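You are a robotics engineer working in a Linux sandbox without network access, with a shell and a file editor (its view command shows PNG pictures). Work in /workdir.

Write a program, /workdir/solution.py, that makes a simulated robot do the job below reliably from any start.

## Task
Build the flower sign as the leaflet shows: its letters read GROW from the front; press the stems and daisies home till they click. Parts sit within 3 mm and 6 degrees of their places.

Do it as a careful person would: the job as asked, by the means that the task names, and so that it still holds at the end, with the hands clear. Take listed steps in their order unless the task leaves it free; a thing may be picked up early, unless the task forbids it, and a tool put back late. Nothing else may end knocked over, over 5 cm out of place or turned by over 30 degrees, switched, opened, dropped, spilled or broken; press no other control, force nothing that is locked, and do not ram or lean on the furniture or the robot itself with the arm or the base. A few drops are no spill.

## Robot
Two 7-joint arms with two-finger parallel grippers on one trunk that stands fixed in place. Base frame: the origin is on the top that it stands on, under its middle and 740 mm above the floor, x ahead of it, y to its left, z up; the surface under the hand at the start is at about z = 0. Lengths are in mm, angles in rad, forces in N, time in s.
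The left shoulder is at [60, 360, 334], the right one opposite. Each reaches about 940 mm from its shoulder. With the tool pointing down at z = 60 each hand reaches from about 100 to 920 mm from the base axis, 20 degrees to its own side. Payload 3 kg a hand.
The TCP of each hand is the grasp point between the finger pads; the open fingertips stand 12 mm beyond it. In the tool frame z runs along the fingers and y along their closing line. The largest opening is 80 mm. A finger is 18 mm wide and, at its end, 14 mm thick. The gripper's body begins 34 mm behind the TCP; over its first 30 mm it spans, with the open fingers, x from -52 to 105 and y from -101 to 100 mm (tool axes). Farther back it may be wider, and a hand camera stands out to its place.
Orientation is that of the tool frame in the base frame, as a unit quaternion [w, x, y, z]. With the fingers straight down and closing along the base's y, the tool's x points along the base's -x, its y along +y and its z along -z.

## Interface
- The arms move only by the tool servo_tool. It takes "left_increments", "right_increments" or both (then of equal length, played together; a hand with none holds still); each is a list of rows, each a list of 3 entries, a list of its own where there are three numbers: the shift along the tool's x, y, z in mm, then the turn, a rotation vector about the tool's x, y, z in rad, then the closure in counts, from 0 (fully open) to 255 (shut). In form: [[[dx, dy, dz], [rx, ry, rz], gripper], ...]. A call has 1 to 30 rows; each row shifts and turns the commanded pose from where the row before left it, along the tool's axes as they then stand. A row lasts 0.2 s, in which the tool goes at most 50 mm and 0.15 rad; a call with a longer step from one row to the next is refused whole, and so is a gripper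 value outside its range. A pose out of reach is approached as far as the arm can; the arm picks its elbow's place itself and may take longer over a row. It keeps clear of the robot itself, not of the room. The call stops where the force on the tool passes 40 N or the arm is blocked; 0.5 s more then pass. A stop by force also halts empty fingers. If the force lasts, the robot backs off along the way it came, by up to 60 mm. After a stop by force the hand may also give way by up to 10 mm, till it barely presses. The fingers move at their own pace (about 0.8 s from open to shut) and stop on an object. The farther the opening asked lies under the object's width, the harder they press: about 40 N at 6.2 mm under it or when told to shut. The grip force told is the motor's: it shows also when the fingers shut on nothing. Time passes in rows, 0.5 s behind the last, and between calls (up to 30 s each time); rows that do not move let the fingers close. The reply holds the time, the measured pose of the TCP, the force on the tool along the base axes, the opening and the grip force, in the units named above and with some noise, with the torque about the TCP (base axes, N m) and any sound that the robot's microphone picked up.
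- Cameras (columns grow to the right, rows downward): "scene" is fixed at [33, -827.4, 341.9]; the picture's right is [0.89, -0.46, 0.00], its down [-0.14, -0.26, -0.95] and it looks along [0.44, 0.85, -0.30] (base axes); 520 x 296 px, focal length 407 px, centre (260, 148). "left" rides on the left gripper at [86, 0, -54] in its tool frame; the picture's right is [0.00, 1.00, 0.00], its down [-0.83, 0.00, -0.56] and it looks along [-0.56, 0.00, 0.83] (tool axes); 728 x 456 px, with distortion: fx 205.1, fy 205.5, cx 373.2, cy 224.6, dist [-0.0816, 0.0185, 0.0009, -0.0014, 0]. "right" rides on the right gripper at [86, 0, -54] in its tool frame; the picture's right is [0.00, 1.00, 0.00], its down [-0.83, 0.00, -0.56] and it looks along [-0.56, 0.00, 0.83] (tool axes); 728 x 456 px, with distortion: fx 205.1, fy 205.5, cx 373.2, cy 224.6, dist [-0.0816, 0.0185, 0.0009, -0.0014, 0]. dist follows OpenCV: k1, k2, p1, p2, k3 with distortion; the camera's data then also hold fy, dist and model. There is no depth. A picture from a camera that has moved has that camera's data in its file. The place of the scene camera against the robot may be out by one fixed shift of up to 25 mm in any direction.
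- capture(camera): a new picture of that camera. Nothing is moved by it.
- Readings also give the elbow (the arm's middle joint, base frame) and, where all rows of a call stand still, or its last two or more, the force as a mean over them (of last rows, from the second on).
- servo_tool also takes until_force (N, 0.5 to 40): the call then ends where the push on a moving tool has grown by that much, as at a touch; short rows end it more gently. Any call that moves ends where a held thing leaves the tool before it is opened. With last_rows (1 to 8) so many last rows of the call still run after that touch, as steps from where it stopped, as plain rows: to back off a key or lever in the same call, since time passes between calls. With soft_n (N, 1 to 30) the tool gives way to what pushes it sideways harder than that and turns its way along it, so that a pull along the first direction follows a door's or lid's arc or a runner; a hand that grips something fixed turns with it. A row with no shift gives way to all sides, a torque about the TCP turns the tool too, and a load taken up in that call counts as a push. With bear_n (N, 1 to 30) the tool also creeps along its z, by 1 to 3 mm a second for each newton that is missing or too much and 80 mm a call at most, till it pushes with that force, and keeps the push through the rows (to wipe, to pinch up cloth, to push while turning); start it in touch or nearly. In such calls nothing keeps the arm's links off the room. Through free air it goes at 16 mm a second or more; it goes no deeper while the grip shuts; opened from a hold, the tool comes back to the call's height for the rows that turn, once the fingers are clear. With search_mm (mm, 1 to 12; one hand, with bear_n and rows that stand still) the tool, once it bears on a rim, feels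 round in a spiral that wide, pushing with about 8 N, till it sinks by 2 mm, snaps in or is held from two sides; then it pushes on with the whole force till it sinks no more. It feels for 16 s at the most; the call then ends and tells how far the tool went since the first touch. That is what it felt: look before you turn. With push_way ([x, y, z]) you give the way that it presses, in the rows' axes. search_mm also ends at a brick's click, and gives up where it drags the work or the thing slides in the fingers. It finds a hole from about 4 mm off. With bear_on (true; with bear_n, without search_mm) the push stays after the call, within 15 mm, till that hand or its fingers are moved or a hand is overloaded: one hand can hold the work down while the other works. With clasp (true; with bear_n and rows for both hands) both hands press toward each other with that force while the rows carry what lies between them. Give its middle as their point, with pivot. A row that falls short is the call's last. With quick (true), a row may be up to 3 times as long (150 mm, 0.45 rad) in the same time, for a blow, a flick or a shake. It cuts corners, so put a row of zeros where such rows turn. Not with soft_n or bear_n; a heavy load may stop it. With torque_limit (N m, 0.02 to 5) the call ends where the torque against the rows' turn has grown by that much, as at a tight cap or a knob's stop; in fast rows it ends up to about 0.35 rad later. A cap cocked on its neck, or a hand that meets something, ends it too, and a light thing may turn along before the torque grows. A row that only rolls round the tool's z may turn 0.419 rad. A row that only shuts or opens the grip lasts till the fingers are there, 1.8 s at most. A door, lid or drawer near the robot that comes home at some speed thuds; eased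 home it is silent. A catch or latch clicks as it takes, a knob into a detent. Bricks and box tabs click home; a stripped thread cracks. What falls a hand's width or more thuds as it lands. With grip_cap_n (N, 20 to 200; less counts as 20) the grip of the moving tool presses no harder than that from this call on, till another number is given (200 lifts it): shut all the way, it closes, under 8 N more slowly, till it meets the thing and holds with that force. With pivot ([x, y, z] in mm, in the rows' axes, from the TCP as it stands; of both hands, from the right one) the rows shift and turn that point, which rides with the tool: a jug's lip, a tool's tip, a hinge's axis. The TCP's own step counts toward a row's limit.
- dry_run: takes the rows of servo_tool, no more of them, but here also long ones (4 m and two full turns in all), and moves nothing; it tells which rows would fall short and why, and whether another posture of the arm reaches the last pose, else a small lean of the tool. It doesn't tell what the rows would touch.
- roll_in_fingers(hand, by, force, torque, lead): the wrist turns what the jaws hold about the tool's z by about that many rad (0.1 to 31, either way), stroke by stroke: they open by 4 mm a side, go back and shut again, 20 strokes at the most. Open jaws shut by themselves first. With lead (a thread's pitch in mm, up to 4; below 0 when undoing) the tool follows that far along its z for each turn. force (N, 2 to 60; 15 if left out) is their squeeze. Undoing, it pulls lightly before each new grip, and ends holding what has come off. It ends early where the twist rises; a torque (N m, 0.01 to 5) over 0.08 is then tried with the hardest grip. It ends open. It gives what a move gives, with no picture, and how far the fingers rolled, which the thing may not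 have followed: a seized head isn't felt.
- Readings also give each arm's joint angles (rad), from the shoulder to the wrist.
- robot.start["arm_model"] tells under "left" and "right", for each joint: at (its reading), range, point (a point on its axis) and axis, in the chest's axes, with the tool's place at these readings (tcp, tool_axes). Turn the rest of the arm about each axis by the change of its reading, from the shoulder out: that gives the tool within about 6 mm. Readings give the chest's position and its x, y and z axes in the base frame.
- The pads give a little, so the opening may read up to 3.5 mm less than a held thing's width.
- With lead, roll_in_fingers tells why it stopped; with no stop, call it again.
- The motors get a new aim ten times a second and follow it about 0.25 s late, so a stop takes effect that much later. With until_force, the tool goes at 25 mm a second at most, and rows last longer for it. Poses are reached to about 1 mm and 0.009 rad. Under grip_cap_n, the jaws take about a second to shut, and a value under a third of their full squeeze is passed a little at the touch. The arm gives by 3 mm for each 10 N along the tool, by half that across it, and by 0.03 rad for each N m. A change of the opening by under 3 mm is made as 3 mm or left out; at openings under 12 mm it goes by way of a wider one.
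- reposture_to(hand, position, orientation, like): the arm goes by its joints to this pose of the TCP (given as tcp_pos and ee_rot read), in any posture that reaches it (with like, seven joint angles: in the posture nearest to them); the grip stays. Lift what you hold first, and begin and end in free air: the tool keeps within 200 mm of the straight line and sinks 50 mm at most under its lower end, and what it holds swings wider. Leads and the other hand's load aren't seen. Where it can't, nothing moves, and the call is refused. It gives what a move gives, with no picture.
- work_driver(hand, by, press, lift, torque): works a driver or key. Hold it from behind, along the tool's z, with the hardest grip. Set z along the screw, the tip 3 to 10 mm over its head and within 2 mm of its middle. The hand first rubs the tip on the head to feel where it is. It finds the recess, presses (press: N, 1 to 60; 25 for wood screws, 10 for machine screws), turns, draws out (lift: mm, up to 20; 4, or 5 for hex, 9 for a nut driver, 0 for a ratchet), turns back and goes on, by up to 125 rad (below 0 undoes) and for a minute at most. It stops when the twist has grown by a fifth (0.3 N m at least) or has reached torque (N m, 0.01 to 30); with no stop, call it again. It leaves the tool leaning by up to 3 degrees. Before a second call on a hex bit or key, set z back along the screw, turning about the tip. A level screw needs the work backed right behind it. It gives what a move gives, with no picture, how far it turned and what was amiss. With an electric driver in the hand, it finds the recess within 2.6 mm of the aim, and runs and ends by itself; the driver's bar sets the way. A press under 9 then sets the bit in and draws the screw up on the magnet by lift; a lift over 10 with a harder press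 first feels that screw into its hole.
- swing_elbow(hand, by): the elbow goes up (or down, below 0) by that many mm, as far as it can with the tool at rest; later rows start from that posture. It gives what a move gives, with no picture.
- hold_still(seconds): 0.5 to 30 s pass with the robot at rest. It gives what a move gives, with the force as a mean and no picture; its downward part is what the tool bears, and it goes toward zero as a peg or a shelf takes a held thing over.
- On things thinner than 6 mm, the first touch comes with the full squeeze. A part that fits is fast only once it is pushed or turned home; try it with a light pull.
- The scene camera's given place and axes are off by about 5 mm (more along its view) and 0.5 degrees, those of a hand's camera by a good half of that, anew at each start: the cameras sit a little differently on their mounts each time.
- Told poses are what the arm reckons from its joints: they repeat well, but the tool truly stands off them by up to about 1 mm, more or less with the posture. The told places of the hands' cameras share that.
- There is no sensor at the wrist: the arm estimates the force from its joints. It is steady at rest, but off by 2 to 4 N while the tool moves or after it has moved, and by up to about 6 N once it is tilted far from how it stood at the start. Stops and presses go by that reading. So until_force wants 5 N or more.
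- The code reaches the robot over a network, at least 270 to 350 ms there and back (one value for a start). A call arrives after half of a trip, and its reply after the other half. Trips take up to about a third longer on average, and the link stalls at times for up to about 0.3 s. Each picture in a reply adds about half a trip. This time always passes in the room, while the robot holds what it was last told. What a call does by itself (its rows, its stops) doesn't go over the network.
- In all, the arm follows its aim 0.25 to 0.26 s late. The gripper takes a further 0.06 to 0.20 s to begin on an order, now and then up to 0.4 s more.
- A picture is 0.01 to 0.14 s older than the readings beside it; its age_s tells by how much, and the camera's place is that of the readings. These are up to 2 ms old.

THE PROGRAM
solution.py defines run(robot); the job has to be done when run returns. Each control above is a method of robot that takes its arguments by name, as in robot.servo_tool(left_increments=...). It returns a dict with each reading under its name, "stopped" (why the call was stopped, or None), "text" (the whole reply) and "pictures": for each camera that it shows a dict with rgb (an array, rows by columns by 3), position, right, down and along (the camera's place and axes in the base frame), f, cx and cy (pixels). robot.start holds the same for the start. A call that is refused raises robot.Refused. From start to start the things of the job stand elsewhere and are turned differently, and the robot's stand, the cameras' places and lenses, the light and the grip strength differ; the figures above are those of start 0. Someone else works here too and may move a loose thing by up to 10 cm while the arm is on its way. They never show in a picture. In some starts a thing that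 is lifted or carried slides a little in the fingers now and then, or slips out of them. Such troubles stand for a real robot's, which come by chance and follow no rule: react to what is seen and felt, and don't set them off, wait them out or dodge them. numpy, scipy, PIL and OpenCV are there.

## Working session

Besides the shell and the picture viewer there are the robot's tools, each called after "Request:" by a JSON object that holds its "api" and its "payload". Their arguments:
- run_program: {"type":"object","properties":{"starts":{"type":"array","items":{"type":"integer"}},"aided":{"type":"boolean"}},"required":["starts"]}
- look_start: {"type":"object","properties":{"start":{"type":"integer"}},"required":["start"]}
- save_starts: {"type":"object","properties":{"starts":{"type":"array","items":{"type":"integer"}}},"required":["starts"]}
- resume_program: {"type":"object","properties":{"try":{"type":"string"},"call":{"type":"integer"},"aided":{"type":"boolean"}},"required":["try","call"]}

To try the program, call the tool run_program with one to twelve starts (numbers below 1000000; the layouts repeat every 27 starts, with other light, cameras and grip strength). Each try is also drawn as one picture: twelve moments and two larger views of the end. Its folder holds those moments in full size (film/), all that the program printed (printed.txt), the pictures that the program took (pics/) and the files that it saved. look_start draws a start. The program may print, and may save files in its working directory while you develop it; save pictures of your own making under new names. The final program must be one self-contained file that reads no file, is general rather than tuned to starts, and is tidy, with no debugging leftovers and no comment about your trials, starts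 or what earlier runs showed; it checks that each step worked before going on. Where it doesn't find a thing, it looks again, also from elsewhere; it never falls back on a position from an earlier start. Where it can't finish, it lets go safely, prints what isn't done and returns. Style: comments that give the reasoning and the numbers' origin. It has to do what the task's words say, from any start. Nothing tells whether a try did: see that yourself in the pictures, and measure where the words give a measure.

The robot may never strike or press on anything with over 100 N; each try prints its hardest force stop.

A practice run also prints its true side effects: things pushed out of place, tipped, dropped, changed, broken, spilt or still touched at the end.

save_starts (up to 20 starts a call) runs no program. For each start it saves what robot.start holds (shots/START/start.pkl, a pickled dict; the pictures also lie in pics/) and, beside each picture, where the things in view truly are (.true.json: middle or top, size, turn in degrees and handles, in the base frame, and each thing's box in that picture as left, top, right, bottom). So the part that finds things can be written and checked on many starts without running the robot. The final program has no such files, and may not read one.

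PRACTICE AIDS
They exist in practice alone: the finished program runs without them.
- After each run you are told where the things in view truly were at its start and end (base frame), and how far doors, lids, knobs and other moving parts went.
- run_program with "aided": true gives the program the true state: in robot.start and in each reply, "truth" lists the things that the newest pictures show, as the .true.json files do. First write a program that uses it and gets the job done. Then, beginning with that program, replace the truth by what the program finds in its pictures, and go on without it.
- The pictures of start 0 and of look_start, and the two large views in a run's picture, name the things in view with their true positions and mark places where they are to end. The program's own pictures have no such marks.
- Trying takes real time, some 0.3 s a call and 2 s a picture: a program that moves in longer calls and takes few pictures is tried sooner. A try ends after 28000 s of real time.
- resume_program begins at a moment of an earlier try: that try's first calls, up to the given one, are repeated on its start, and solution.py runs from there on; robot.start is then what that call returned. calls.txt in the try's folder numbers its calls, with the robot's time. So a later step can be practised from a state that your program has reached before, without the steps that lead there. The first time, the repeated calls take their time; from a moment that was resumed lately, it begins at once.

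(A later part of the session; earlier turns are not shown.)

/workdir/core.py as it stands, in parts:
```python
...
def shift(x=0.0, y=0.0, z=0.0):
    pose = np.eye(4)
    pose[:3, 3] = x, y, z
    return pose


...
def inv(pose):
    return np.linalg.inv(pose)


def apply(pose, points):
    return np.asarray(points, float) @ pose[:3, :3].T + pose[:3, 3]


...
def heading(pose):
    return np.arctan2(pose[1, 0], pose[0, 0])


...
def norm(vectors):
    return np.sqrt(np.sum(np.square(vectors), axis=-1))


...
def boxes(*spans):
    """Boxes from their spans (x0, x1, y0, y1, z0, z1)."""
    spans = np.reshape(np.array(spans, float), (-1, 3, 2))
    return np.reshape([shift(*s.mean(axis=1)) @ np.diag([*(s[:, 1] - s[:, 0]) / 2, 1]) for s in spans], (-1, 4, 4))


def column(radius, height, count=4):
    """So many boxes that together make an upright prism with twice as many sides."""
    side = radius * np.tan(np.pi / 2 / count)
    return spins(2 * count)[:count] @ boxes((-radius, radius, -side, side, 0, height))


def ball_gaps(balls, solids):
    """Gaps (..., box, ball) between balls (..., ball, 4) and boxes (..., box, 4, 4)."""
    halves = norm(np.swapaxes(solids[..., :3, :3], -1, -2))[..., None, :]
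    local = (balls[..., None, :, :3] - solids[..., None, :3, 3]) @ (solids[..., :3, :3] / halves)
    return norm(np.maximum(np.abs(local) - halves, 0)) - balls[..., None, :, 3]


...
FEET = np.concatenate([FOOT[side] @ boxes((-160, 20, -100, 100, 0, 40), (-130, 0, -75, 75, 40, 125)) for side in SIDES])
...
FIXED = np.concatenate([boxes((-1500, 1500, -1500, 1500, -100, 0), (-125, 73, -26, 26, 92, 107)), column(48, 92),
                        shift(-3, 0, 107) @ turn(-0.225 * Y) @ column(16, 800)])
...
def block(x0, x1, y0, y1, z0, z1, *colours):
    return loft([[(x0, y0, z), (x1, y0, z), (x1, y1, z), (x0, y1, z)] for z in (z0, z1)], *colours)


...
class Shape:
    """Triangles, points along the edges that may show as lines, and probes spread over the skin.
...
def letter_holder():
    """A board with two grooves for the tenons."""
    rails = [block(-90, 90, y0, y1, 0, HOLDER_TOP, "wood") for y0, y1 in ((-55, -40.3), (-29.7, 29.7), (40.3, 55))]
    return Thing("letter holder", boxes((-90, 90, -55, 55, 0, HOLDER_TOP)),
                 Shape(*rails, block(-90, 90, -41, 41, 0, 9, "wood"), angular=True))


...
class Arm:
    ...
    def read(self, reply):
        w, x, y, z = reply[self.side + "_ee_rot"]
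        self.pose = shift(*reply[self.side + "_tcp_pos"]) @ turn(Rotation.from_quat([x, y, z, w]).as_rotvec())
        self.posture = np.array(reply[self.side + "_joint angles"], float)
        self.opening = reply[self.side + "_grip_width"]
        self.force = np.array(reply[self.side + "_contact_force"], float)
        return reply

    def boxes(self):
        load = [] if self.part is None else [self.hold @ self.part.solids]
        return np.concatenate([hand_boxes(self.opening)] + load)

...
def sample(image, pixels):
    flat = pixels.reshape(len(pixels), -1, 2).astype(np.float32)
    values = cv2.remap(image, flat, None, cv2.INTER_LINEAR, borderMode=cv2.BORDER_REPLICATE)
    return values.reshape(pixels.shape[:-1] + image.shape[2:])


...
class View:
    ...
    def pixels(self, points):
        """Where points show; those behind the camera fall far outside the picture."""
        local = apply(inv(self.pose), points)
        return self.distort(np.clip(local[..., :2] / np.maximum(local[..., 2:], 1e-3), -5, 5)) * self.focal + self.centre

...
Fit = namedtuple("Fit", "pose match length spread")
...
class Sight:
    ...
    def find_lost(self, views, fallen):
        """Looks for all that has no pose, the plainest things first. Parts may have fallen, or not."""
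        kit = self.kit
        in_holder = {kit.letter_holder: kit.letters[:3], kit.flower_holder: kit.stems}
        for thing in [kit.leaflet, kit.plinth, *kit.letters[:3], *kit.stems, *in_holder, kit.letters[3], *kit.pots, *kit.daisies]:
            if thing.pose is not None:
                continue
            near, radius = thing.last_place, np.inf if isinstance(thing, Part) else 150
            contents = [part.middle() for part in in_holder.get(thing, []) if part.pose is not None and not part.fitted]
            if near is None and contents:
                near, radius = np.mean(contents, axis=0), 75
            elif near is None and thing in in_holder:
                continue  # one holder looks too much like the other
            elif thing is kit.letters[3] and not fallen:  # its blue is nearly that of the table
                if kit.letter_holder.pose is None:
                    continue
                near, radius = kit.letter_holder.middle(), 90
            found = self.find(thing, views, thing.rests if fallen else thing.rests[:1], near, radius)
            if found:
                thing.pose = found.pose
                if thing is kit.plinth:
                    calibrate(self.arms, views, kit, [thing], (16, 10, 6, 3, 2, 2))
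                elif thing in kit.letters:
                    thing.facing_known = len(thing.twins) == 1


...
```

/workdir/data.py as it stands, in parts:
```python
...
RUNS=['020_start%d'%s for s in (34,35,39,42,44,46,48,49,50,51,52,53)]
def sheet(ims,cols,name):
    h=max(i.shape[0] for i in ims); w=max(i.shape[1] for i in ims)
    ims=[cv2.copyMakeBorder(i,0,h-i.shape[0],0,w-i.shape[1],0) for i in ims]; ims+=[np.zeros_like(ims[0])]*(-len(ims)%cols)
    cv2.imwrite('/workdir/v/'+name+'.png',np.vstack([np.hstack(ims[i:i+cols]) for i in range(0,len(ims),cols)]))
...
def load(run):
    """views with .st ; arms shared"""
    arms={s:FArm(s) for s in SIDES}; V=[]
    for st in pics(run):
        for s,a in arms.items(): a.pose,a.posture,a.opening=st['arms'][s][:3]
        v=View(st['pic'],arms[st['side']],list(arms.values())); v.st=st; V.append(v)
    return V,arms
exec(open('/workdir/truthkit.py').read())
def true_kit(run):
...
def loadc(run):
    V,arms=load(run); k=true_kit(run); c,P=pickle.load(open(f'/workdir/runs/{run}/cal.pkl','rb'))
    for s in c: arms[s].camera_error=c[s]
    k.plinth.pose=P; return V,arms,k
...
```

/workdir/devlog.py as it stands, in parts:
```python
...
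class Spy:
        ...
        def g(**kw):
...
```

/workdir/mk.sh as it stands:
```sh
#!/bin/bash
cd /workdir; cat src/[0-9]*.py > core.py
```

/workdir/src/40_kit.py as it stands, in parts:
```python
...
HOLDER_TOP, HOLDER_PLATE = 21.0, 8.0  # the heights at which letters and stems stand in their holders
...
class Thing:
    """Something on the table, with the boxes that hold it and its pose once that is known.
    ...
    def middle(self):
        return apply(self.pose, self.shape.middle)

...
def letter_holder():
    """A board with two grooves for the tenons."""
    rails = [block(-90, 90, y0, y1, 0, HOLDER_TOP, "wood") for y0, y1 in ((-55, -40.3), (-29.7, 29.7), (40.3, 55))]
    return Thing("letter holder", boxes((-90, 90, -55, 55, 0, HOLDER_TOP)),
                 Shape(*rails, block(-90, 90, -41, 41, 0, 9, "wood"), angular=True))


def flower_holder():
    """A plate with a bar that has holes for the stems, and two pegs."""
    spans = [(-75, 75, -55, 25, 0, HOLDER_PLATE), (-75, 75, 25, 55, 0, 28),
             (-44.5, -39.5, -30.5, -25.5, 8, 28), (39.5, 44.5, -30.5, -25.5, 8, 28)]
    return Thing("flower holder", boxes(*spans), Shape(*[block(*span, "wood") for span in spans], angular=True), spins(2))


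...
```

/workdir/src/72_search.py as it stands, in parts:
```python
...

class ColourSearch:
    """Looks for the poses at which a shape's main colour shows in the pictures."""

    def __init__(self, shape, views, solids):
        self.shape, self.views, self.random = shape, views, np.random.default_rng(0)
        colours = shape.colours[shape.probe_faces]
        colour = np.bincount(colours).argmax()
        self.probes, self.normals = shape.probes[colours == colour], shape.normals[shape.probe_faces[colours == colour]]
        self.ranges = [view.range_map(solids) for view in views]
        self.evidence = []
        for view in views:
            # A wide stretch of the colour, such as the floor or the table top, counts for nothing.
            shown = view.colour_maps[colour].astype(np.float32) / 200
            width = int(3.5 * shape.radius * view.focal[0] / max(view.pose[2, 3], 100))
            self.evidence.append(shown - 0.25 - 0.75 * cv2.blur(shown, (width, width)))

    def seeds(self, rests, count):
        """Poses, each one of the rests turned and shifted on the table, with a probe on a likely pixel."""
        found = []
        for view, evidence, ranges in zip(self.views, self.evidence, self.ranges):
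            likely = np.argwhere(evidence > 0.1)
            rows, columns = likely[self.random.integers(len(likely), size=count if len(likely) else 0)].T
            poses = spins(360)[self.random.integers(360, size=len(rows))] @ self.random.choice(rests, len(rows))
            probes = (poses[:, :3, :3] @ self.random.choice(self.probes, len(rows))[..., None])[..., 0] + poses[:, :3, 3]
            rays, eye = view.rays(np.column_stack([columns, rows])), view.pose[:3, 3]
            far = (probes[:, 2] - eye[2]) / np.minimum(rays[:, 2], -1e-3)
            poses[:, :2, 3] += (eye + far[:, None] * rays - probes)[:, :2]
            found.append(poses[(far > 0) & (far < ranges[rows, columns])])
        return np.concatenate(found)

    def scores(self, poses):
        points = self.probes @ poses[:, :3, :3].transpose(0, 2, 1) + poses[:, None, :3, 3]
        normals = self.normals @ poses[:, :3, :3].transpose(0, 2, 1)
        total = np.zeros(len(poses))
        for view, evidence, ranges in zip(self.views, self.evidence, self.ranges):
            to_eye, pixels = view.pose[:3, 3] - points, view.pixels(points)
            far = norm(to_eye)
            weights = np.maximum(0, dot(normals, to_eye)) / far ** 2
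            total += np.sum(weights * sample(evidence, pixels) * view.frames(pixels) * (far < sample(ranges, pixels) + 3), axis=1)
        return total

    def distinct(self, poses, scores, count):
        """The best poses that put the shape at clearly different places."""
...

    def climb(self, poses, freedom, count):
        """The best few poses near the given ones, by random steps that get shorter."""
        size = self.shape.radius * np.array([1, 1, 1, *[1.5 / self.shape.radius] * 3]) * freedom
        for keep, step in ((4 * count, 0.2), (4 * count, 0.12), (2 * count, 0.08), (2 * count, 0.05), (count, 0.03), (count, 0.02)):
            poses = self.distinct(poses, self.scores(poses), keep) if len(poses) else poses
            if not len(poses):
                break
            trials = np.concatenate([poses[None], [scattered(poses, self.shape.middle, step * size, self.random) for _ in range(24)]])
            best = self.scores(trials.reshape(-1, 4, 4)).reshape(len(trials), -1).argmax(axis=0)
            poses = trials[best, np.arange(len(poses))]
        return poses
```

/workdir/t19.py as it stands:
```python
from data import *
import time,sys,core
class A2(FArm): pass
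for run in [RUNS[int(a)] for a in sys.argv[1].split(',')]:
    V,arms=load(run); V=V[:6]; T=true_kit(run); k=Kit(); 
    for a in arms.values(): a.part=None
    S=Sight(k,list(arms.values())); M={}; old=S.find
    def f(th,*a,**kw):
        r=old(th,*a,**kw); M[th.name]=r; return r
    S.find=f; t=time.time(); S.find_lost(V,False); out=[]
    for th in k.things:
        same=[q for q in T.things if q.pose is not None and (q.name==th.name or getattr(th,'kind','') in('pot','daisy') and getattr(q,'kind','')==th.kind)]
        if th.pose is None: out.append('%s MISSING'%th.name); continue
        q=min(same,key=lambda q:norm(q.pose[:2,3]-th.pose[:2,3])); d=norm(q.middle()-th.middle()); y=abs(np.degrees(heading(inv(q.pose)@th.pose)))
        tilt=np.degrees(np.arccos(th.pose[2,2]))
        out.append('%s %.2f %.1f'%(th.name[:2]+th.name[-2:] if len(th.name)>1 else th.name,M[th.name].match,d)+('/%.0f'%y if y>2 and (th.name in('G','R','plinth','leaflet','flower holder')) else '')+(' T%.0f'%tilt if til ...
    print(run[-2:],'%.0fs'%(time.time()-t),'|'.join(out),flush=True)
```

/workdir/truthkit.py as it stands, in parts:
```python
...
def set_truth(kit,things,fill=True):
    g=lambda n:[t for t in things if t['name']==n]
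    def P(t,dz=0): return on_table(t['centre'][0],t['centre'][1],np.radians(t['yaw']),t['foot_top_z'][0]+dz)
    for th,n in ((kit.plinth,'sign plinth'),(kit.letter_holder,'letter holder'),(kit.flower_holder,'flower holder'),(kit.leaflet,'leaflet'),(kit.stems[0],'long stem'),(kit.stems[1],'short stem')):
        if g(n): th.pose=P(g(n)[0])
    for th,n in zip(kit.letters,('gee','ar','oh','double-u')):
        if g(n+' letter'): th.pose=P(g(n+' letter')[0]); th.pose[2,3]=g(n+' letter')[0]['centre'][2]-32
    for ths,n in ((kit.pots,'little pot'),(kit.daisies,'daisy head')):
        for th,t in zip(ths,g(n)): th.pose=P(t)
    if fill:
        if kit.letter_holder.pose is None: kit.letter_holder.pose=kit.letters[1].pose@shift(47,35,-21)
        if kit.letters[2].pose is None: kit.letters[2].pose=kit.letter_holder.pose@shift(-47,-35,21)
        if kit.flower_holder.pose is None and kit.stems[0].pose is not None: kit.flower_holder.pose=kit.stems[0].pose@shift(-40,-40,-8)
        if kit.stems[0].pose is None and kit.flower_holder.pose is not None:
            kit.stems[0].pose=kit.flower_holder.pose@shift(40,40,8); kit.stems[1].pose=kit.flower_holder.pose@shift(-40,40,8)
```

View /workdir/v/a.png

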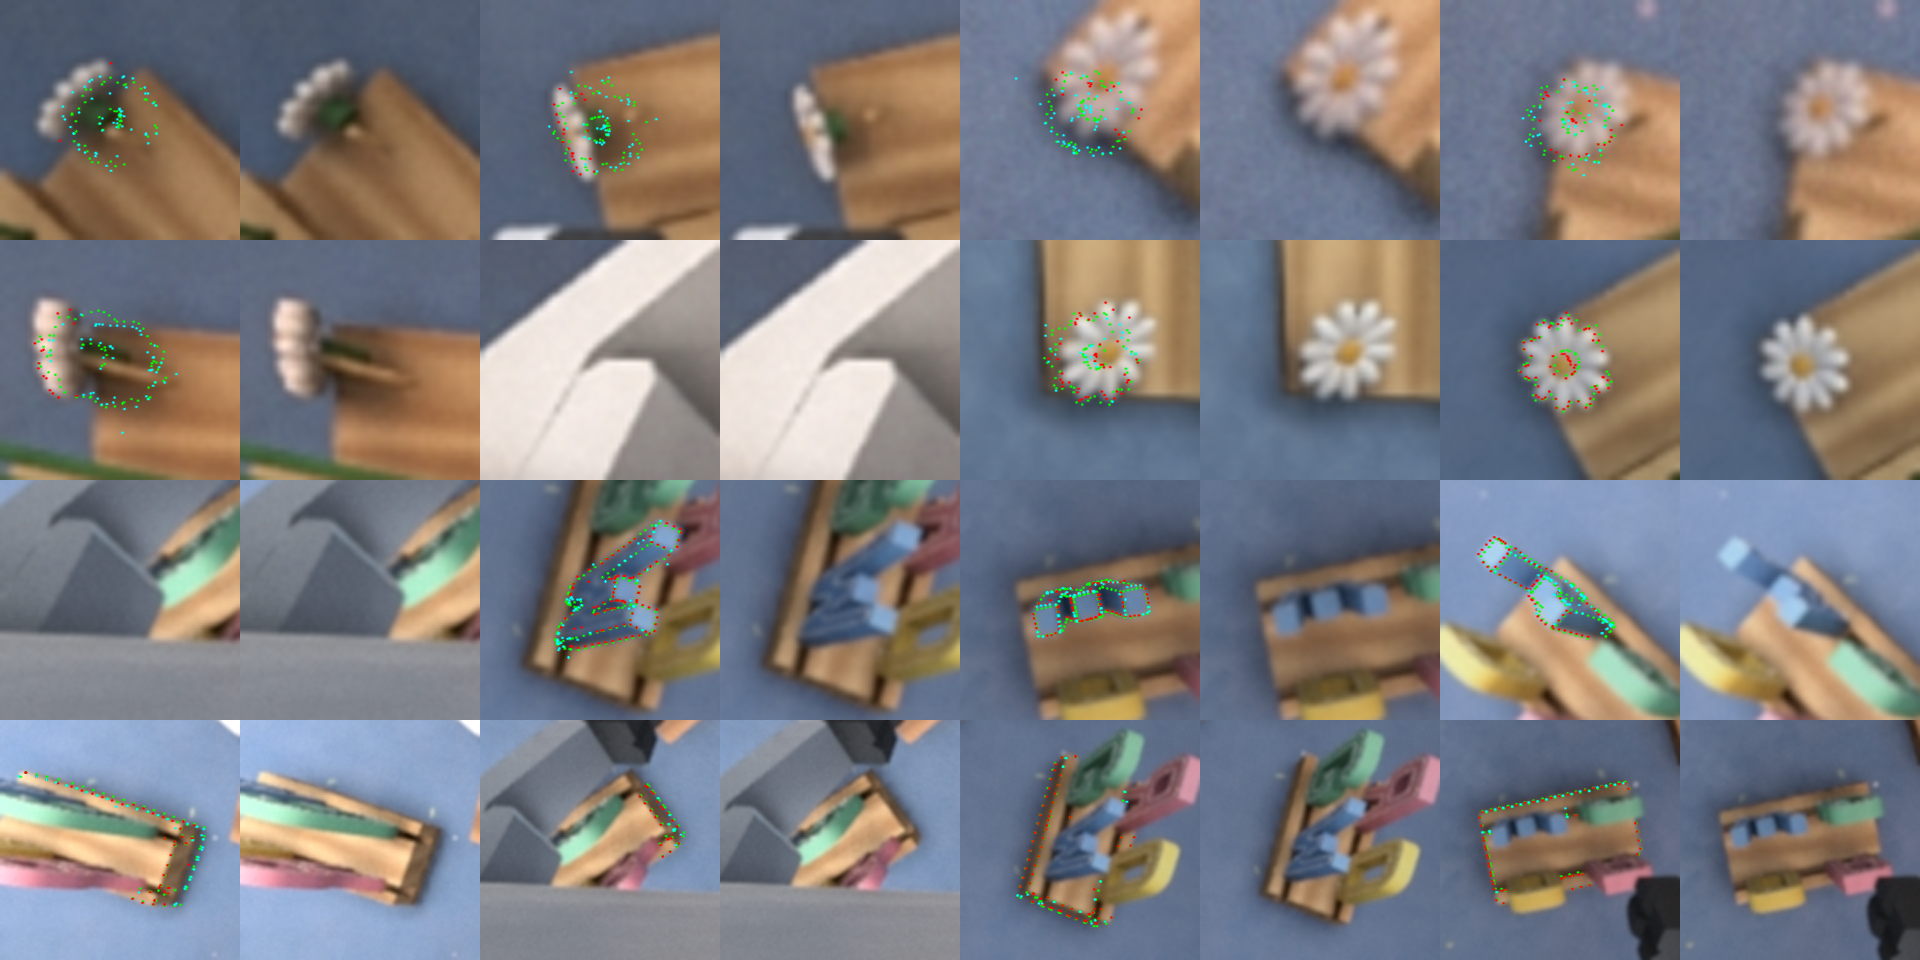

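```bash
cd /workdir; cat > t24.py <<'E'
from data import *
ims=[]
for i in (3,4,2,6,9,10):
    V,arms,k=loadc(RUNS[i]); th=k.letter_holder
    c=[v for v in V if v.st['tag'] in('lifted G','lifted R','lifted O','lifted W')]
    v=c[-1]
    xs,ys=np.meshgrid(np.arange(-110,110,1/3),np.arange(70,-70,-1/3)); P=apply(th.pose,np.stack([xs,ys,0*xs+21],-1))
    im=sample(v.rgb,v.pixels(P))[:,:,::-1].astype(np.uint8).copy()
    for x in (-90,-80,80,90): cv2.line(im,(int((x+110)*3),0),(int((x+110)*3),20),(0,255,0),1); cv2.line(im,(int((x+110)*3),200),(int((x+110)*3),220),(0,255,0),1)
    for y in (-55,-40,-30,30,40,55): cv2.line(im,(320,int((70-y)*3)),(340,int((70-y)*3)),(0,255,0),1)
    ims.append(im)
sheet(ims,3,'a')
E
OMP_NUM_THREADS=1 python3 t24.py
```

```text
(no output)
```

View /workdir/v/a.png

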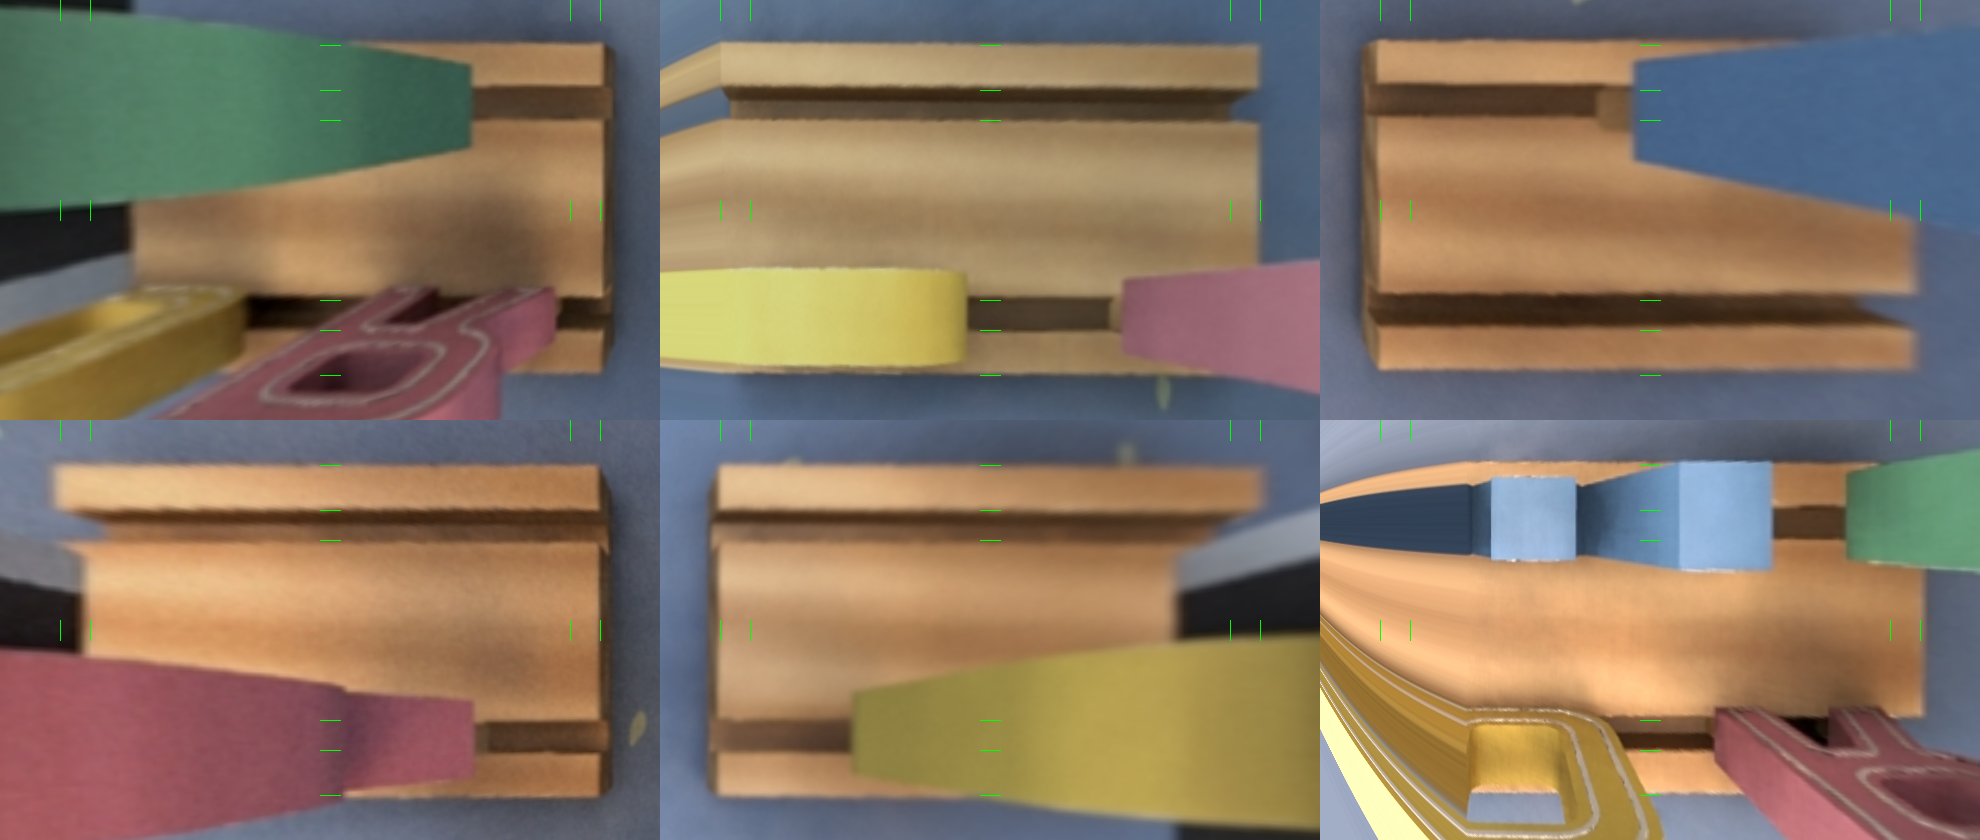

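```bash
cd /workdir; python3 - <<'E'
import re
p='src/40_kit.py'; s=open(p).read()
old=s[s.index('    rails = [block(-90'):s.index('def flower_holder')]
new='''    span = (-90, 90, -55, 55, 0, HOLDER_TOP)
    grooves = [block(-88, 88, y - 5.3, y + 5.3, HOLDER_TOP, HOLDER_TOP + 0.02, "dark") for y in (-35, 35)]
    return Thing("letter holder", boxes(span), Shape(block(*span, "wood"), *grooves, angular=True))


'''
s=s.replace(old,new); open(p,'w').write(s)
p='src/72_search.py'; s=open(p).read()
s=s.replace('''    def __init__(self, shape, views, solids):
        self.shape, self.views, self.random = shape, views, np.random.default_rng(0)
''','''    def __init__(self, shape, views, solids, is_possible):
        self.shape, self.views, self.is_possible, self.random = shape, views, is_possible, np.random.default_rng(0)
''')
s=s.replace('''        return np.concatenate(found)

    def scores''','''        found = np.concatenate(found)
        return found[self.is_possible(found)]

    def scores''')
s=s.replace('''        return total

    def distinct''','''        return total * self.is_possible(poses)

    def distinct''')
s=s.replace("(far < sample(ranges, pixels) + 3), axis=1)","(far < sample(ranges, pixels) + 3), axis=1)")
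open(p,'w').write(s)
E
cat > src/75_sight.py <<'E'
# --------------------------------------------------------------------------------------------
# Knowing where the things are.
# --------------------------------------------------------------------------------------------

# A true pose has a match of 0.3 to 0.7, as not every edge has contrast; a wrong one under 0.2.
FOUND, CLEARLY_FOUND = 0.23, 0.38
FLAT, FREE = np.array([1.0, 1, 0, 0, 0, 1]), np.ones(6)
RESTING = np.array([8, 8, 0.3, 0.015, 0.015, 0.2])  # a part leans a little in its holder
STANDING = np.array([8, 8, 0.01, 1e-4, 1e-4, 0.2])
ANYHOW = np.array([8, 8, 8, 0.3, 0.3, 0.3])
NOTHING = Fit(None, 0.0, 0, None)


def best_of(fits):
    return max(fits, key=lambda found: found.match, default=NOTHING)


class Sight:
    def __init__(self, kit, arms):
        self.kit, self.arms = kit, arms

    def solids(self, but):
        for arm in self.arms:
            if arm.part is not None:
                arm.part.pose = arm.pose @ arm.hold
        return self.kit.solids(but=[but])

    def fit(self, thing, pose, views, spreads, reaches=(8, 4, 2)):
        """A fit whose match is marked down where few lines back it, or where it is free to tilt."""
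        found = fit(thing.shape, pose, views, self.solids(thing), spreads, reaches)
        return found._replace(match=found.match * min(1, found.length / 60) * (0.88 if spreads is ANYHOW else 1))

    def find(self, thing, views, near=None, radius=np.inf):
        """The best fit that the pictures offer for the thing. Its own pose is not used."""
        solids = np.concatenate([FEET, FIXED, *self.solids(thing)])

        def is_possible(poses):
            middles = poses[:, :3] @ [*thing.shape.middle, 1]
            free = ball_gaps(np.pad(middles, ((0, 0), (0, 1))), solids).min(axis=0) > 2
            within = (middles[:, 0] > -130) & (middles[:, 0] < 720) & (np.abs(middles[:, 1]) < 1000)
            return free & within & (near is None or norm((middles - near)[:, :2]) < radius)

        search = ColourSearch(thing.shape, views, self.solids(thing), is_possible)
        stages = [(thing.rests, FLAT, STANDING)]
        if isinstance(thing, Part):
            stages = [(thing.rests[:1], FLAT, RESTING), (thing.rests[1:], FLAT, RESTING), (thing.rests, FREE, ANYHOW)]
        best = NOTHING
        for rests, freedom, spreads in stages:
            if best.match < CLEARLY_FOUND:
                fits = [self.fit(thing, pose @ twin, views, spreads)
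                        for pose in search.climb(search.seeds(np.array(rests), 900), freedom, 4) for twin in thing.twins]
                best = best_of([best] + [found for found in fits if is_possible(found.pose[None])[0]])
        return best

    def calibrate(self, views):
        """Finds the plinth, and from it and the pads where the cameras sit. Returns whether it did."""
        plinth = self.kit.plinth
        plinth.pose = self.find(plinth, views).pose
        if plinth.pose is not None:
            calibrate(self.arms, views, self.kit, [plinth], (16, 10, 6, 3, 2, 2))
            found = best_of(self.fit(plinth, plinth.pose @ twin, views, STANDING, (3, 2)) for twin in plinth.twins)
            plinth.pose = found.pose if found.match > CLEARLY_FOUND else None
        return plinth.pose is not None

    def find_lost(self, views):
        """Looks for all that has no pose, the plainest things first."""
        kit = self.kit
        # The holders look alike, and the W is nearly as blue as the table: they need a hint.
        hints = {kit.letter_holder: (kit.letters, 75), kit.flower_holder: (kit.stems, 75), kit.letters[3]: (kit.letters, 150)}
        for thing in [kit.leaflet, kit.plinth, *kit.letters[:3], *kit.stems, *hints, *kit.pots, *kit.daisies]:
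            near, radius = None, np.inf
            if thing in hints:
                loose = [part.middle() for part in hints[thing][0] if part.pose is not None and not part.fitted]
                near, radius = thing.last_place, 250
                if near is None and loose:
                    near, radius = np.mean(loose, axis=0), hints[thing][1]
            if thing.pose is None and (near is not None or thing not in hints):
                found = self.find(thing, views, near, radius)
                if found.match > FOUND:
                    thing.pose, thing.facing_known = found.pose, False
E
./mk.sh; sed -i 's/S.find_lost(V,False)/ok=S.calibrate(V); S.find_lost(V); M["plinth"]=S.fit(k.plinth,k.plinth.pose,V,STANDING)/' t19.py
export OMP_NUM_THREADS=1; (python3 t19.py 0,1,2,3,4,5 > o1.txt 2>&1 & python3 t19.py 6,7,8,9,10,11 > o2.txt 2>&1; wait); cat o1.txt o2.txt
```

```text
34 13s plth 0.61 0.3|leer 0.40 0.9|fler 0.47 0.6|leet 0.46 3.1|G 0.41 0.4|R 0.53 1.2|O 0.49 0.7|W 0.32 0.2|loem 0.46 0.4|shem 0.36 0.3|poem 0.45 0.5|poem 0.45 0.8|whsy 0.57 0.4|pusy 0.46 0.5
35 12s plth 0.60 0.4|leer 0.23 125.6|fler 0.49 1.0|leaflet MISSING|G 0.48 1.4|R 0.43 1.1|O 0.41 1.3|W 0.36 1.2|loem 0.47 1.5|shem 0.34 1.5|poem 0.44 1.5|poem 0.38 1.2|whsy 0.58 1.9|pusy 0.42 1.6
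39 13s plth 0.52 0.4|letter holder MISSING|fler 0.55 0.5|leet 0.50 1.5|G 0.47 0.6|R 0.48 0.5|O 0.39 1.1|W 0.33 1.3|loem 0.39 0.3|shem 0.32 1.1|poem 0.44 0.6|poem 0.42 2.6|whsy 0.55 1.3|pusy 0.43 0.8
42 23s plth 0.46 0.6|leer 0.28 21.2|fler 0.40 1.1|leet 0.31 36.8|G 0.44 1.0|R 0.40 1.1|O 0.29 1.0|W 0.34 1.2|loem 0.35 2.0|shem 0.33 1.7|poem 0.37 1.7|poem 0.36 2.2|whsy 0.31 20.9 T55|pusy 0.31 1.2
44 15s plth 0.48 0.6|leer 0.45 1.0|fler 0.44 0.4|leet 0.50 1.2|G 0.43 0.3/179|R 0.44 0.9|O 0.33 1.0|W 0.38 1.4|loem 0.44 1.4|shem 0.39 1.4|poem 0.44 0.3|poem 0.40 0.5|whsy 0.42 10.4 T34|pusy 0.42 0.7
46 14s plth 0.46 0.6|leer 0.28 1.5|fler 0.45 0.5|leet 0.47 1.2|G 0.52 0.4|R 0.41 1.1|O 0.39 0.5|W 0.36 0.4|loem 0.39 0.8|shem 0.31 1.1|poem 0.39 0.7|poem 0.39 0.3|whsy 0.49 0.2|pusy 0.39 0.2
48 15s plth 0.57 0.6|leer 0.46 0.3|fler 0.50 1.1|leet 0.50 1.6|G 0.45 0.5|R 0.44 0.6|O 0.35 1.5|W 0.29 0.3|loem 0.38 0.7|shem 0.29 1.0|poem 0.45 1.0|poem 0.42 0.9|whsy 0.54 1.1|pusy 0.43 0.9
49 18s plth 0.58 0.9|leer 0.29 123.1|fler 0.42 0.5|leet 0.31 40.0|G 0.52 1.1|R 0.47 0.8|O 0.38 0.7|W 0.29 1.0|loem 0.43 1.3|shem 0.36 93.3|poem 0.46 0.5|poem 0.43 0.5|whsy 0.59 0.5|pusy 0.43 0.6 T4
50 15s plth 0.56 1.1|leer 0.25 20.4|fler 0.43 1.2|leet 0.43 0.9|G 0.52 1.3|R 0.46 0.8|O 0.38 0.8|W 0.35 0.4|loem 0.44 1.6|shem 0.39 1.8|poem 0.45 1.4|poem 0.41 0.6|whsy 0.56 0.9|pusy 0.41 0.6
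51 22s plth 0.59 0.8|leer 0.29 9.9|fler 0.45 1.4|leet 0.53 1.3|G 0.37 0.7|R 0.34 1.0|O 0.33 0.5|W 0.24 0.7|loem 0.36 1.3|shem 0.34 0.2|poem 0.37 0.6|poem 0.35 0.5|whsy 0.48 0.6|pusy 0.38 1.2
52 13s plth 0.57 1.5|leer 0.44 1.9|fler 0.49 1.1|leet 0.51 1.5|G 0.53 1.5|R 0.50 1.1|O 0.37 0.6|W 0.44 1.2|loem 0.40 1.3|shem 0.38 1.6|poem 0.45 1.8|poem 0.44 2.1|whsy 0.64 1.1|pusy 0.48 1.1
53 14s plth 0.58 1.1|leer 0.24 32.9|fler 0.41 1.7|leet 0.44 1.6|G 0.40 0.4|R 0.45 1.5|O 0.38 1.7|W MISSING|loem 0.44 1.1|shem 0.34 1.6|poem 0.42 2.0|poem 0.39 1.0|whsy 0.58 1.5|pusy 0.43 1.4
```

```bash
cd /workdir; cat > t25.py <<'E'
from data import *
import sys
for i,name in ((1,'leaflet'),(3,'leaflet'),(7,'leaflet'),(2,'letter holder'),(3,'letter holder'),(11,'letter holder'),(11,'W'),(7,'short stem')):
    V,arms,k=loadc(RUNS[i]); V=V[:6]
    for a in arms.values(): a.part=None
    th=[t for t in k.things if t.name==name][0]; T=th.pose; th.pose=None
    if name=='leaflet':
        for t in k.things[1:]: t.pose=None
    if name=='letter holder': k.letters[3].pose=None
    S=Sight(k,list(arms.values()))
    near=apply(T,th.shape.middle)
    s=ColourSearch(th.shape,V,S.solids(th),lambda p:norm(p[:,:2,3]-T[:2,3])<(1e4 if name=='leaflet' else 100))
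    seeds=s.seeds(np.array(th.rests[:1]),900); P=s.climb(seeds,FLAT,4)
    print(RUNS[i][-2:],name,len(seeds),'true score %.4f'%s.scores(T[None])[0],'match %.2f'%S.fit(th,T,V,STANDING).match)
    for p,sc in zip(P,s.scores(P)):
        f=S.fit(th,p,V,STANDING); g=S.fit(th,p,V,STANDING*3,(20,12,8,4,2))
        print('    %.4f'%sc,(inv(T)@p)[:2,3],'%.0f'%np.degrees(heading(inv(T)@p)),'-> %.2f'%f.match,(inv(T)@f.pose)[:2,3],'-> %.2f'%g.match,(inv(T)@g.pose)[:2,3])
print([t for t in pickle.load(open(f'runs/{RUNS[7]}/truth0.pkl','rb')) if 'stem' in t['name']])
E
OMP_NUM_THREADS=1 python3 t25.py
```

```text
35 leaflet 2014 true score 0.0635 match 0.47
    0.0653 [17.36  2.47] -5 -> 0.40 [8.02 1.02] -> 0.47 [-0.87  0.23]
    0.0648 [-49.33  -5.55] -1 -> 0.32 [-48.31   1.16] -> 0.37 [-14.62   1.09]
    0.0635 [24.38 51.63] -12 -> 0.13 [23.86 51.12] -> 0.15 [23.3  45.91]
    0.0625 [-41.57  45.58] 21 -> 0.11 [-39.43  47.11] -> 0.11 [-33.39  47.73]
42 leaflet 1444 true score 0.0661 match 0.52
    0.0749 [-2.87 -6.5 ] -1 -> 0.52 [-0.87 -0.85] -> 0.52 [-0.87 -0.79]
    0.0601 [-67.4   38.25] 16 -> 0.08 [-61.78  36.49] -> 0.11 [-44.55  36.05]
    0.0601 [-29.96  53.19] -14 -> 0.09 [-27.47  52.34] -> 0.11 [-26.43  42.48]
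49 leaflet 2198 true score 0.0660 match 0.49
    0.0768 [-10.99  -6.41] -2 -> 0.49 [ 0.58 -0.71] -> 0.49 [ 0.63 -0.68]
    0.0678 [-31.43  26.53] -19 -> 0.08 [-30.96  28.64] -> 0.09 [-27.37  28.33]
    0.0610 [-29.04  43.55] 1 -> 0.13 [-18.32  44.74] -> 0.16 [-15.62  38.88]
    0.0592 [59.78 19.92] 8 -> 0.13 [56.5  19.99] -> 0.15 [38.2  11.98]
39 letter holder 421 true score 0.0477 match 0.42
    0.0583 [12.39  3.61] -141 -> 0.06 [ 6.38 -1.24] -> 0.12 [-1.02  0.16]
    0.0582 [-4.67 -6.17] 31 -> 0.11 [-2.1 -3.3] -> 0.42 [-0.21  1.3 ]
    0.0526 [ 27.91 -16.84] -165 -> 0.13 [  9.5  -18.03] -> 0.42 [-0.27  1.3 ]
    0.0543 [ 24.22 -11.23] 13 -> 0.17 [  3.87 -12.75] -> 0.42 [-0.21  1.3 ]
42 letter holder 360 true score 0.0495 match 0.40
    0.0551 [8.08 4.32] -140 -> 0.07 [5.49 4.22] -> 0.09 [-2.08  0.5 ]
    0.0541 [-5.09  0.51] -1 -> 0.40 [-0.33  1.09] -> 0.40 [-0.29  1.09]
    0.0488 [25.33  6.6 ] 6 -> 0.27 [22.47  0.96] -> 0.40 [-0.26  1.1 ]
53 letter holder 360 true score 0.0458 match 0.34
    0.0563 [-12.29  -3.45] 41 -> 0.08 [-11.06  -1.78] -> 0.12 [-6.09  2.61]
    0.0526 [-1.76  8.45] 9 -> 0.35 [-1.43 -0.17] -> 0.34 [-1.45 -0.21]
    0.0487 [ -1.48 -14.67] -170 -> 0.14 [ -0.35 -12.49] -> 0.34 [-1.5 -0.2]
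    0.0468 [-9.1  21.67] 24 -> 0.10 [-11.15  23.08] -> 0.20 [-1.24  4.43]
53 W 273 true score 0.0160 match 0.24
    0.0238 [4.98 9.53] 1 -> 0.17 [-1.9   8.46] -> 0.19 [-2.35  5.1 ]
    0.0212 [-1.38  8.69] -163 -> 0.17 [-2.73  6.84] -> 0.19 [-2.25  4.95]
    0.0194 [-11.44   7.23] 174 -> 0.14 [-5.73  6.27] -> 0.22 [-1.83  1.51]
    0.0188 [31.91 14.21] 22 -> 0.10 [26.07 14.79] -> 0.11 [21.52 12.34]
49 short stem 397 true score 0.0165 match 0.40
    0.0222 [79.67 -0.57] -61 -> 0.39 [80.86  1.49] -> 0.40 [83.49  1.06]
    0.0193 [-0.78  0.71] 93 -> 0.40 [0.21 0.6 ] -> 0.41 [0.22 0.6 ]
[{'name': 'long stem', 'centre': [358.0, -649.0, 75.0], 'size': [8.0, 8.0, 133.0], 'yaw': -81.0, 'tilt': 0, 'foot_top_z': [8.0, 141.0]}, {'name': 'short stem', 'centre': [345.0, -570.0, 57.0], 'size': [8.0, 8.0, 98.0], 'yaw': -81.0, 'tilt': 0, 'foot_top_z': [8.0, 106.0]}]
```

```bash
cd /workdir; python3 - <<'E'
p='src/75_sight.py'; s=open(p).read()
old=s[s.index('    def fit(self'):s.index('    def calibrate')]
new='''    def fit(self, thing, pose, views, spreads, reaches=None):
        """A fit whose match is marked down where few lines back it, or where it is free to tilt."""
        reaches = reaches or ((8, 4, 2) if isinstance(thing, Part) else (20, 12, 7, 4, 2))
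        found = fit(thing.shape, pose, views, self.solids(thing), spreads, reaches)
        return found._replace(match=found.match * min(1, found.length / 60) * (0.88 if spreads is ANYHOW else 1))

    def find(self, thing, views, near=None, radius=np.inf):
        """The best fit that the pictures offer for the thing. Its own pose is not used."""
        # A stem would readily fit the edges of the other one, so that is given a wide berth.
        others = [part.pose @ column(20, part.length) for part in self.kit.stems if thing in self.kit.stems
                  and part is not thing and part.pose is not None]
        solids = np.concatenate([FEET, FIXED, *self.solids(thing), *others])

        def is_possible(poses):
            middles = poses[:, :3] @ [*thing.shape.middle, 1]
            free = ball_gaps(np.pad(middles, ((0, 0), (0, 1))), solids).min(axis=0) > 2
            within = (middles[:, 0] > -130) & (middles[:, 0] < 720) & (np.abs(middles[:, 1]) < 1000)
            return free & within & (near is None or norm((middles - near)[:, :2]) < radius)

        def best_from(poses, spreads):
            fits = [self.fit(thing, pose @ twin, views, spreads) for pose in poses for twin in thing.twins]
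            return best_of(found for found in fits if is_possible(found.pose[None])[0])

        search = ColourSearch(thing.shape, views, self.solids(thing), is_possible)
        stages = [(thing.rests, FLAT, STANDING)]
        if isinstance(thing, Part):
            stages = [(thing.rests[:1], FLAT, RESTING), (thing.rests[1:], FLAT, RESTING), (thing.rests, FREE, ANYHOW)]
        results = []
        for rests, freedom, spreads in stages:
            best = best_from(search.climb(search.seeds(np.array(rests), 900), freedom, 5), spreads)
            # Colour places a thing only roughly, and the fit may then have caught the wrong edges.
            for step in (0.2, 0.15, 0.1):
                if 0.5 * FOUND < best.match < 1.15 * CLEARLY_FOUND:
                    best = best_of([best, best_from(search.jostled([best.pose] * (6 // len(thing.twins)), freedom, step), spreads)])
            results.append(best)
            if best.match > CLEARLY_FOUND:
                break
        return best_of(results)

'''
s=s.replace(old,new).replace("STANDING = np.array([8, 8, 0.01, 1e-4, 1e-4, 0.2])","STANDING = np.array([25, 25, 0.01, 1e-4, 1e-4, 0.5])"); open(p,'w').write(s)
p='src/72_search.py'; s=open(p).read()
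s=s[s.index('class ColourSearch'):]
old=s[s.index('    def climb'):]
new='''    def jostled(self, poses, freedom, step):
        """The poses, each shifted and turned about the shape's middle by about so many of its radii."""
        poses = np.array(poses)
        twists = self.random.normal(size=(len(poses), 6)) * freedom * step
        turned = Rotation.from_rotvec(1.5 * twists[:, 3:]).as_matrix() @ poses[:, :3, :3]
        poses[:, :3, 3] += self.shape.radius * twists[:, :3] + (poses[:, :3, :3] - turned) @ self.shape.middle
        poses[:, :3, :3] = turned
        return poses

    def climb(self, poses, freedom, count):
        """The best few poses near the given ones, by random steps that get shorter."""
        for keep, step in ((4 * count, 0.2), (4 * count, 0.12), (2 * count, 0.08), (2 * count, 0.05), (count, 0.03), (count, 0.02)):
            poses = self.distinct(poses, self.scores(poses), keep) if len(poses) else poses
            if not len(poses):
                break
            trials = np.concatenate([poses[None], [self.jostled(poses, freedom, step) for _ in range(24)]])
            best = self.scores(trials.reshape(-1, 4, 4)).reshape(len(trials), -1).argmax(axis=0)
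            poses = trials[best, np.arange(len(poses))]
        return poses


'''
open(p,'w').write(s.replace(old,new))
E
cat >> truthkit.py <<'E'
E
python3 - <<'E'
p='/workdir/truthkit.py'; s=open(p).read()
s=s.replace("kit.letter_holder.pose=kit.letters[1].pose@shift(47,35,-21)","kit.letter_holder.pose=kit.letters[1].pose@shift(-47,35,-21)")
open(p,'w').write(s)
E
./mk.sh; export OMP_NUM_THREADS=1; (python3 t19.py 0,1,2,3,4,5 > o1.txt 2>&1 & python3 t19.py 6,7,8,9,10,11 > o2.txt 2>&1; wait); cat o1.txt o2.txt
```

```text
34 31s plth 0.61 0.3|leer 0.42 0.9|fler 0.48 0.6|leet 0.44 0.7|G 0.42 0.6/180|R 0.53 1.1|O 0.48 0.9|W 0.32 0.5|loem 0.46 0.4|shem 0.36 0.5|poem 0.45 0.7|poem 0.44 0.9|whsy 0.58 0.4|pusy 0.45 0.5
35 32s plth 0.60 0.4|leer 0.40 1.5|fler 0.49 1.0|leet 0.44 1.5|G 0.47 1.4|R 0.44 1.0|O 0.43 1.2|W 0.36 1.2|loem 0.47 1.6|shem 0.35 0.5|poem 0.44 1.7|poem 0.38 1.0|whsy 0.57 1.8|pusy 0.43 1.7
39 33s plth 0.52 0.4|leer 0.43 0.9|fler 0.55 0.4|leet 0.50 1.5|G 0.46 0.6|R 0.48 0.5|O 0.39 0.9|W 0.35 1.4|loem 0.39 0.2|shem 0.33 0.5|poem 0.44 0.7|poem 0.42 2.6|whsy 0.55 1.3|pusy 0.43 0.9
42 61s plth 0.46 0.7|leer 0.41 1.1|fler 0.40 1.1|leet 0.52 1.2|G 0.44 1.0|R 0.41 1.2|O 0.30 1.1|W 0.35 1.3|loem 0.36 1.4|shem 0.34 1.9|poem 0.38 1.6|poem 0.36 2.0|whsy 0.32 21.5 T59|pusy 0.34 1.3
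44 28s plth 0.48 0.6|leer 0.45 1.0|fler 0.45 0.1|leet 0.50 1.2|G 0.44 0.3|R 0.44 0.9|O 0.36 0.7|W 0.39 1.6|loem 0.44 1.3|shem 0.40 1.4|poem 0.44 0.4|poem 0.40 0.4|whsy 0.42 10.5 T34|pusy 0.43 0.6
46 30s plth 0.46 0.7|leer 0.39 0.4|fler 0.45 0.5|leet 0.47 1.2|G 0.52 0.5|R 0.42 1.2|O 0.39 0.5|W 0.36 0.7|loem 0.40 1.3|shem 0.31 1.3|poem 0.39 0.7|poem 0.39 0.3|whsy 0.49 0.2|pusy 0.40 0.2
48 36s plth 0.57 0.6|leer 0.46 0.3|fler 0.50 1.1|leet 0.50 1.6|G 0.45 0.5|R 0.44 0.8|O 0.35 1.5|W 0.30 0.3|loem 0.38 0.6|shem 0.30 1.2|poem 0.44 1.0|poem 0.42 0.9|whsy 0.54 1.1|pusy 0.43 0.9
49 44s plth 0.58 0.9|leer 0.45 0.1|fler 0.42 0.5|leet 0.48 0.8|G 0.52 1.1|R 0.47 0.8|O 0.38 0.8|W 0.29 1.0|loem 0.44 1.2|shem 0.36 1.0|poem 0.46 0.5|poem 0.44 0.5|whsy 0.58 0.4|pusy 0.42 0.5 T5
50 36s plth 0.56 1.1|leer 0.40 1.1|fler 0.43 1.3|leet 0.43 0.9|G 0.52 1.3|R 0.47 0.9|O 0.39 0.9|W 0.35 0.6|loem 0.44 1.6|shem 0.39 1.4|poem 0.45 1.3|poem 0.41 0.4|whsy 0.56 0.8|pusy 0.42 0.7
51 51s plth 0.59 0.8|leer 0.37 1.4|fler 0.45 1.4|leet 0.53 1.3|G 0.39 0.7|R 0.35 1.1|O 0.33 0.5|W 0.24 0.7|loem 0.36 1.6|shem 0.35 0.1|poem 0.38 0.5|poem 0.35 0.5|whsy 0.48 0.6|pusy 0.38 1.3
52 20s plth 0.57 1.5|leer 0.48 1.0|fler 0.49 1.1|leet 0.51 1.6|G 0.53 1.6|R 0.51 1.2|O 0.38 0.5|W 0.44 1.2|loem 0.41 1.2|shem 0.38 1.6|poem 0.45 1.7|poem 0.44 2.2|whsy 0.65 1.1|pusy 0.48 1.1
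53 28s plth 0.58 1.1|leer 0.36 0.5|fler 0.41 1.7|leet 0.44 1.6|G 0.42 0.6|R 0.45 1.5|O 0.39 1.8|W 0.26 0.5|loem 0.44 1.1|shem 0.34 1.8|poem 0.43 2.1|poem 0.39 1.1|whsy 0.57 1.4|pusy 0.43 1.4
```

```bash
cd /workdir; OMP_NUM_THREADS=1 python3 -m cProfile -s tottime t19.py 0 2>&1 | head -30 | cut -c1-150
```

```text
34 25s plth 0.61 0.3|leer 0.42 0.9|fler 0.48 0.6|leet 0.44 0.7|G 0.42 0.6/180|R 0.53 1.1|O 0.48 0.9|W 0.32 0.5|loem 0.46 0.4|shem 0.36 0.5|poem 0.45 0
         9910020 function calls (9893684 primitive calls) in 25.984 seconds

   Ordered by: internal time

   ncalls  tottime  percall  cumtime  percall filename:lineno(function)
   199818    4.102    0.000    4.102    0.000 {method 'reduce' of 'numpy.ufunc' objects}
   255804    3.581    0.000    4.615    0.000 core.py:866(distort)
     3870    1.918    0.000    3.529    0.001 core.py:844(chances)
    11094    1.163    0.000    1.639    0.000 core.py:785(box_ranges)
    22560    1.010    0.000    2.869    0.000 core.py:873(pixels)
    56612    0.732    0.000    0.744    0.000 core.py:47(apply)
   255889    0.728    0.000    0.851    0.000 shape_base.py:380(stack)
     3864    0.719    0.000    6.708    0.002 core.py:955(find_edges)
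    19437    0.696    0.000    4.760    0.000 core.py:878(rays)
    14052    0.688    0.000    0.688    0.000 {remap}
     4818    0.628    0.000   10.770    0.002 core.py:910(lines_of)
     9636    0.464    0.000    1.617    0.000 core.py:399(first_hits)
    10548    0.444    0.000    0.638    0.000 core.py:793(ball_ranges)
    51853    0.438    0.000    0.761    0.000 _linalg.py:557(inv)
    48426    0.426    0.000    0.565    0.000 numeric.py:1219(roll)
    15456    0.411    0.000    0.947    0.000 core.py:963(<genexpr>)
      205    0.378    0.002    3.653    0.018 core.py:1119(scores)
      803    0.289    0.000    0.619    0.001 core.py:993(solve_twists)
    17422    0.274    0.000    0.753    0.000 numeric.py:1556(cross)
     9636    0.262    0.000    0.443    0.000 core.py:395(differ)
   153064    0.232    0.000    0.361    0.000 numeric.py:1420(normalize_axis_tuple)
    19380    0.231    0.000    0.231    0.000 {method 'nonzero' of 'numpy.ndarray' objects}
    52378    0.227    0.000    1.305    0.000 core.py:63(norm)
     6048    0.223    0.000    0.717    0.000 core.py:884(frames)
```

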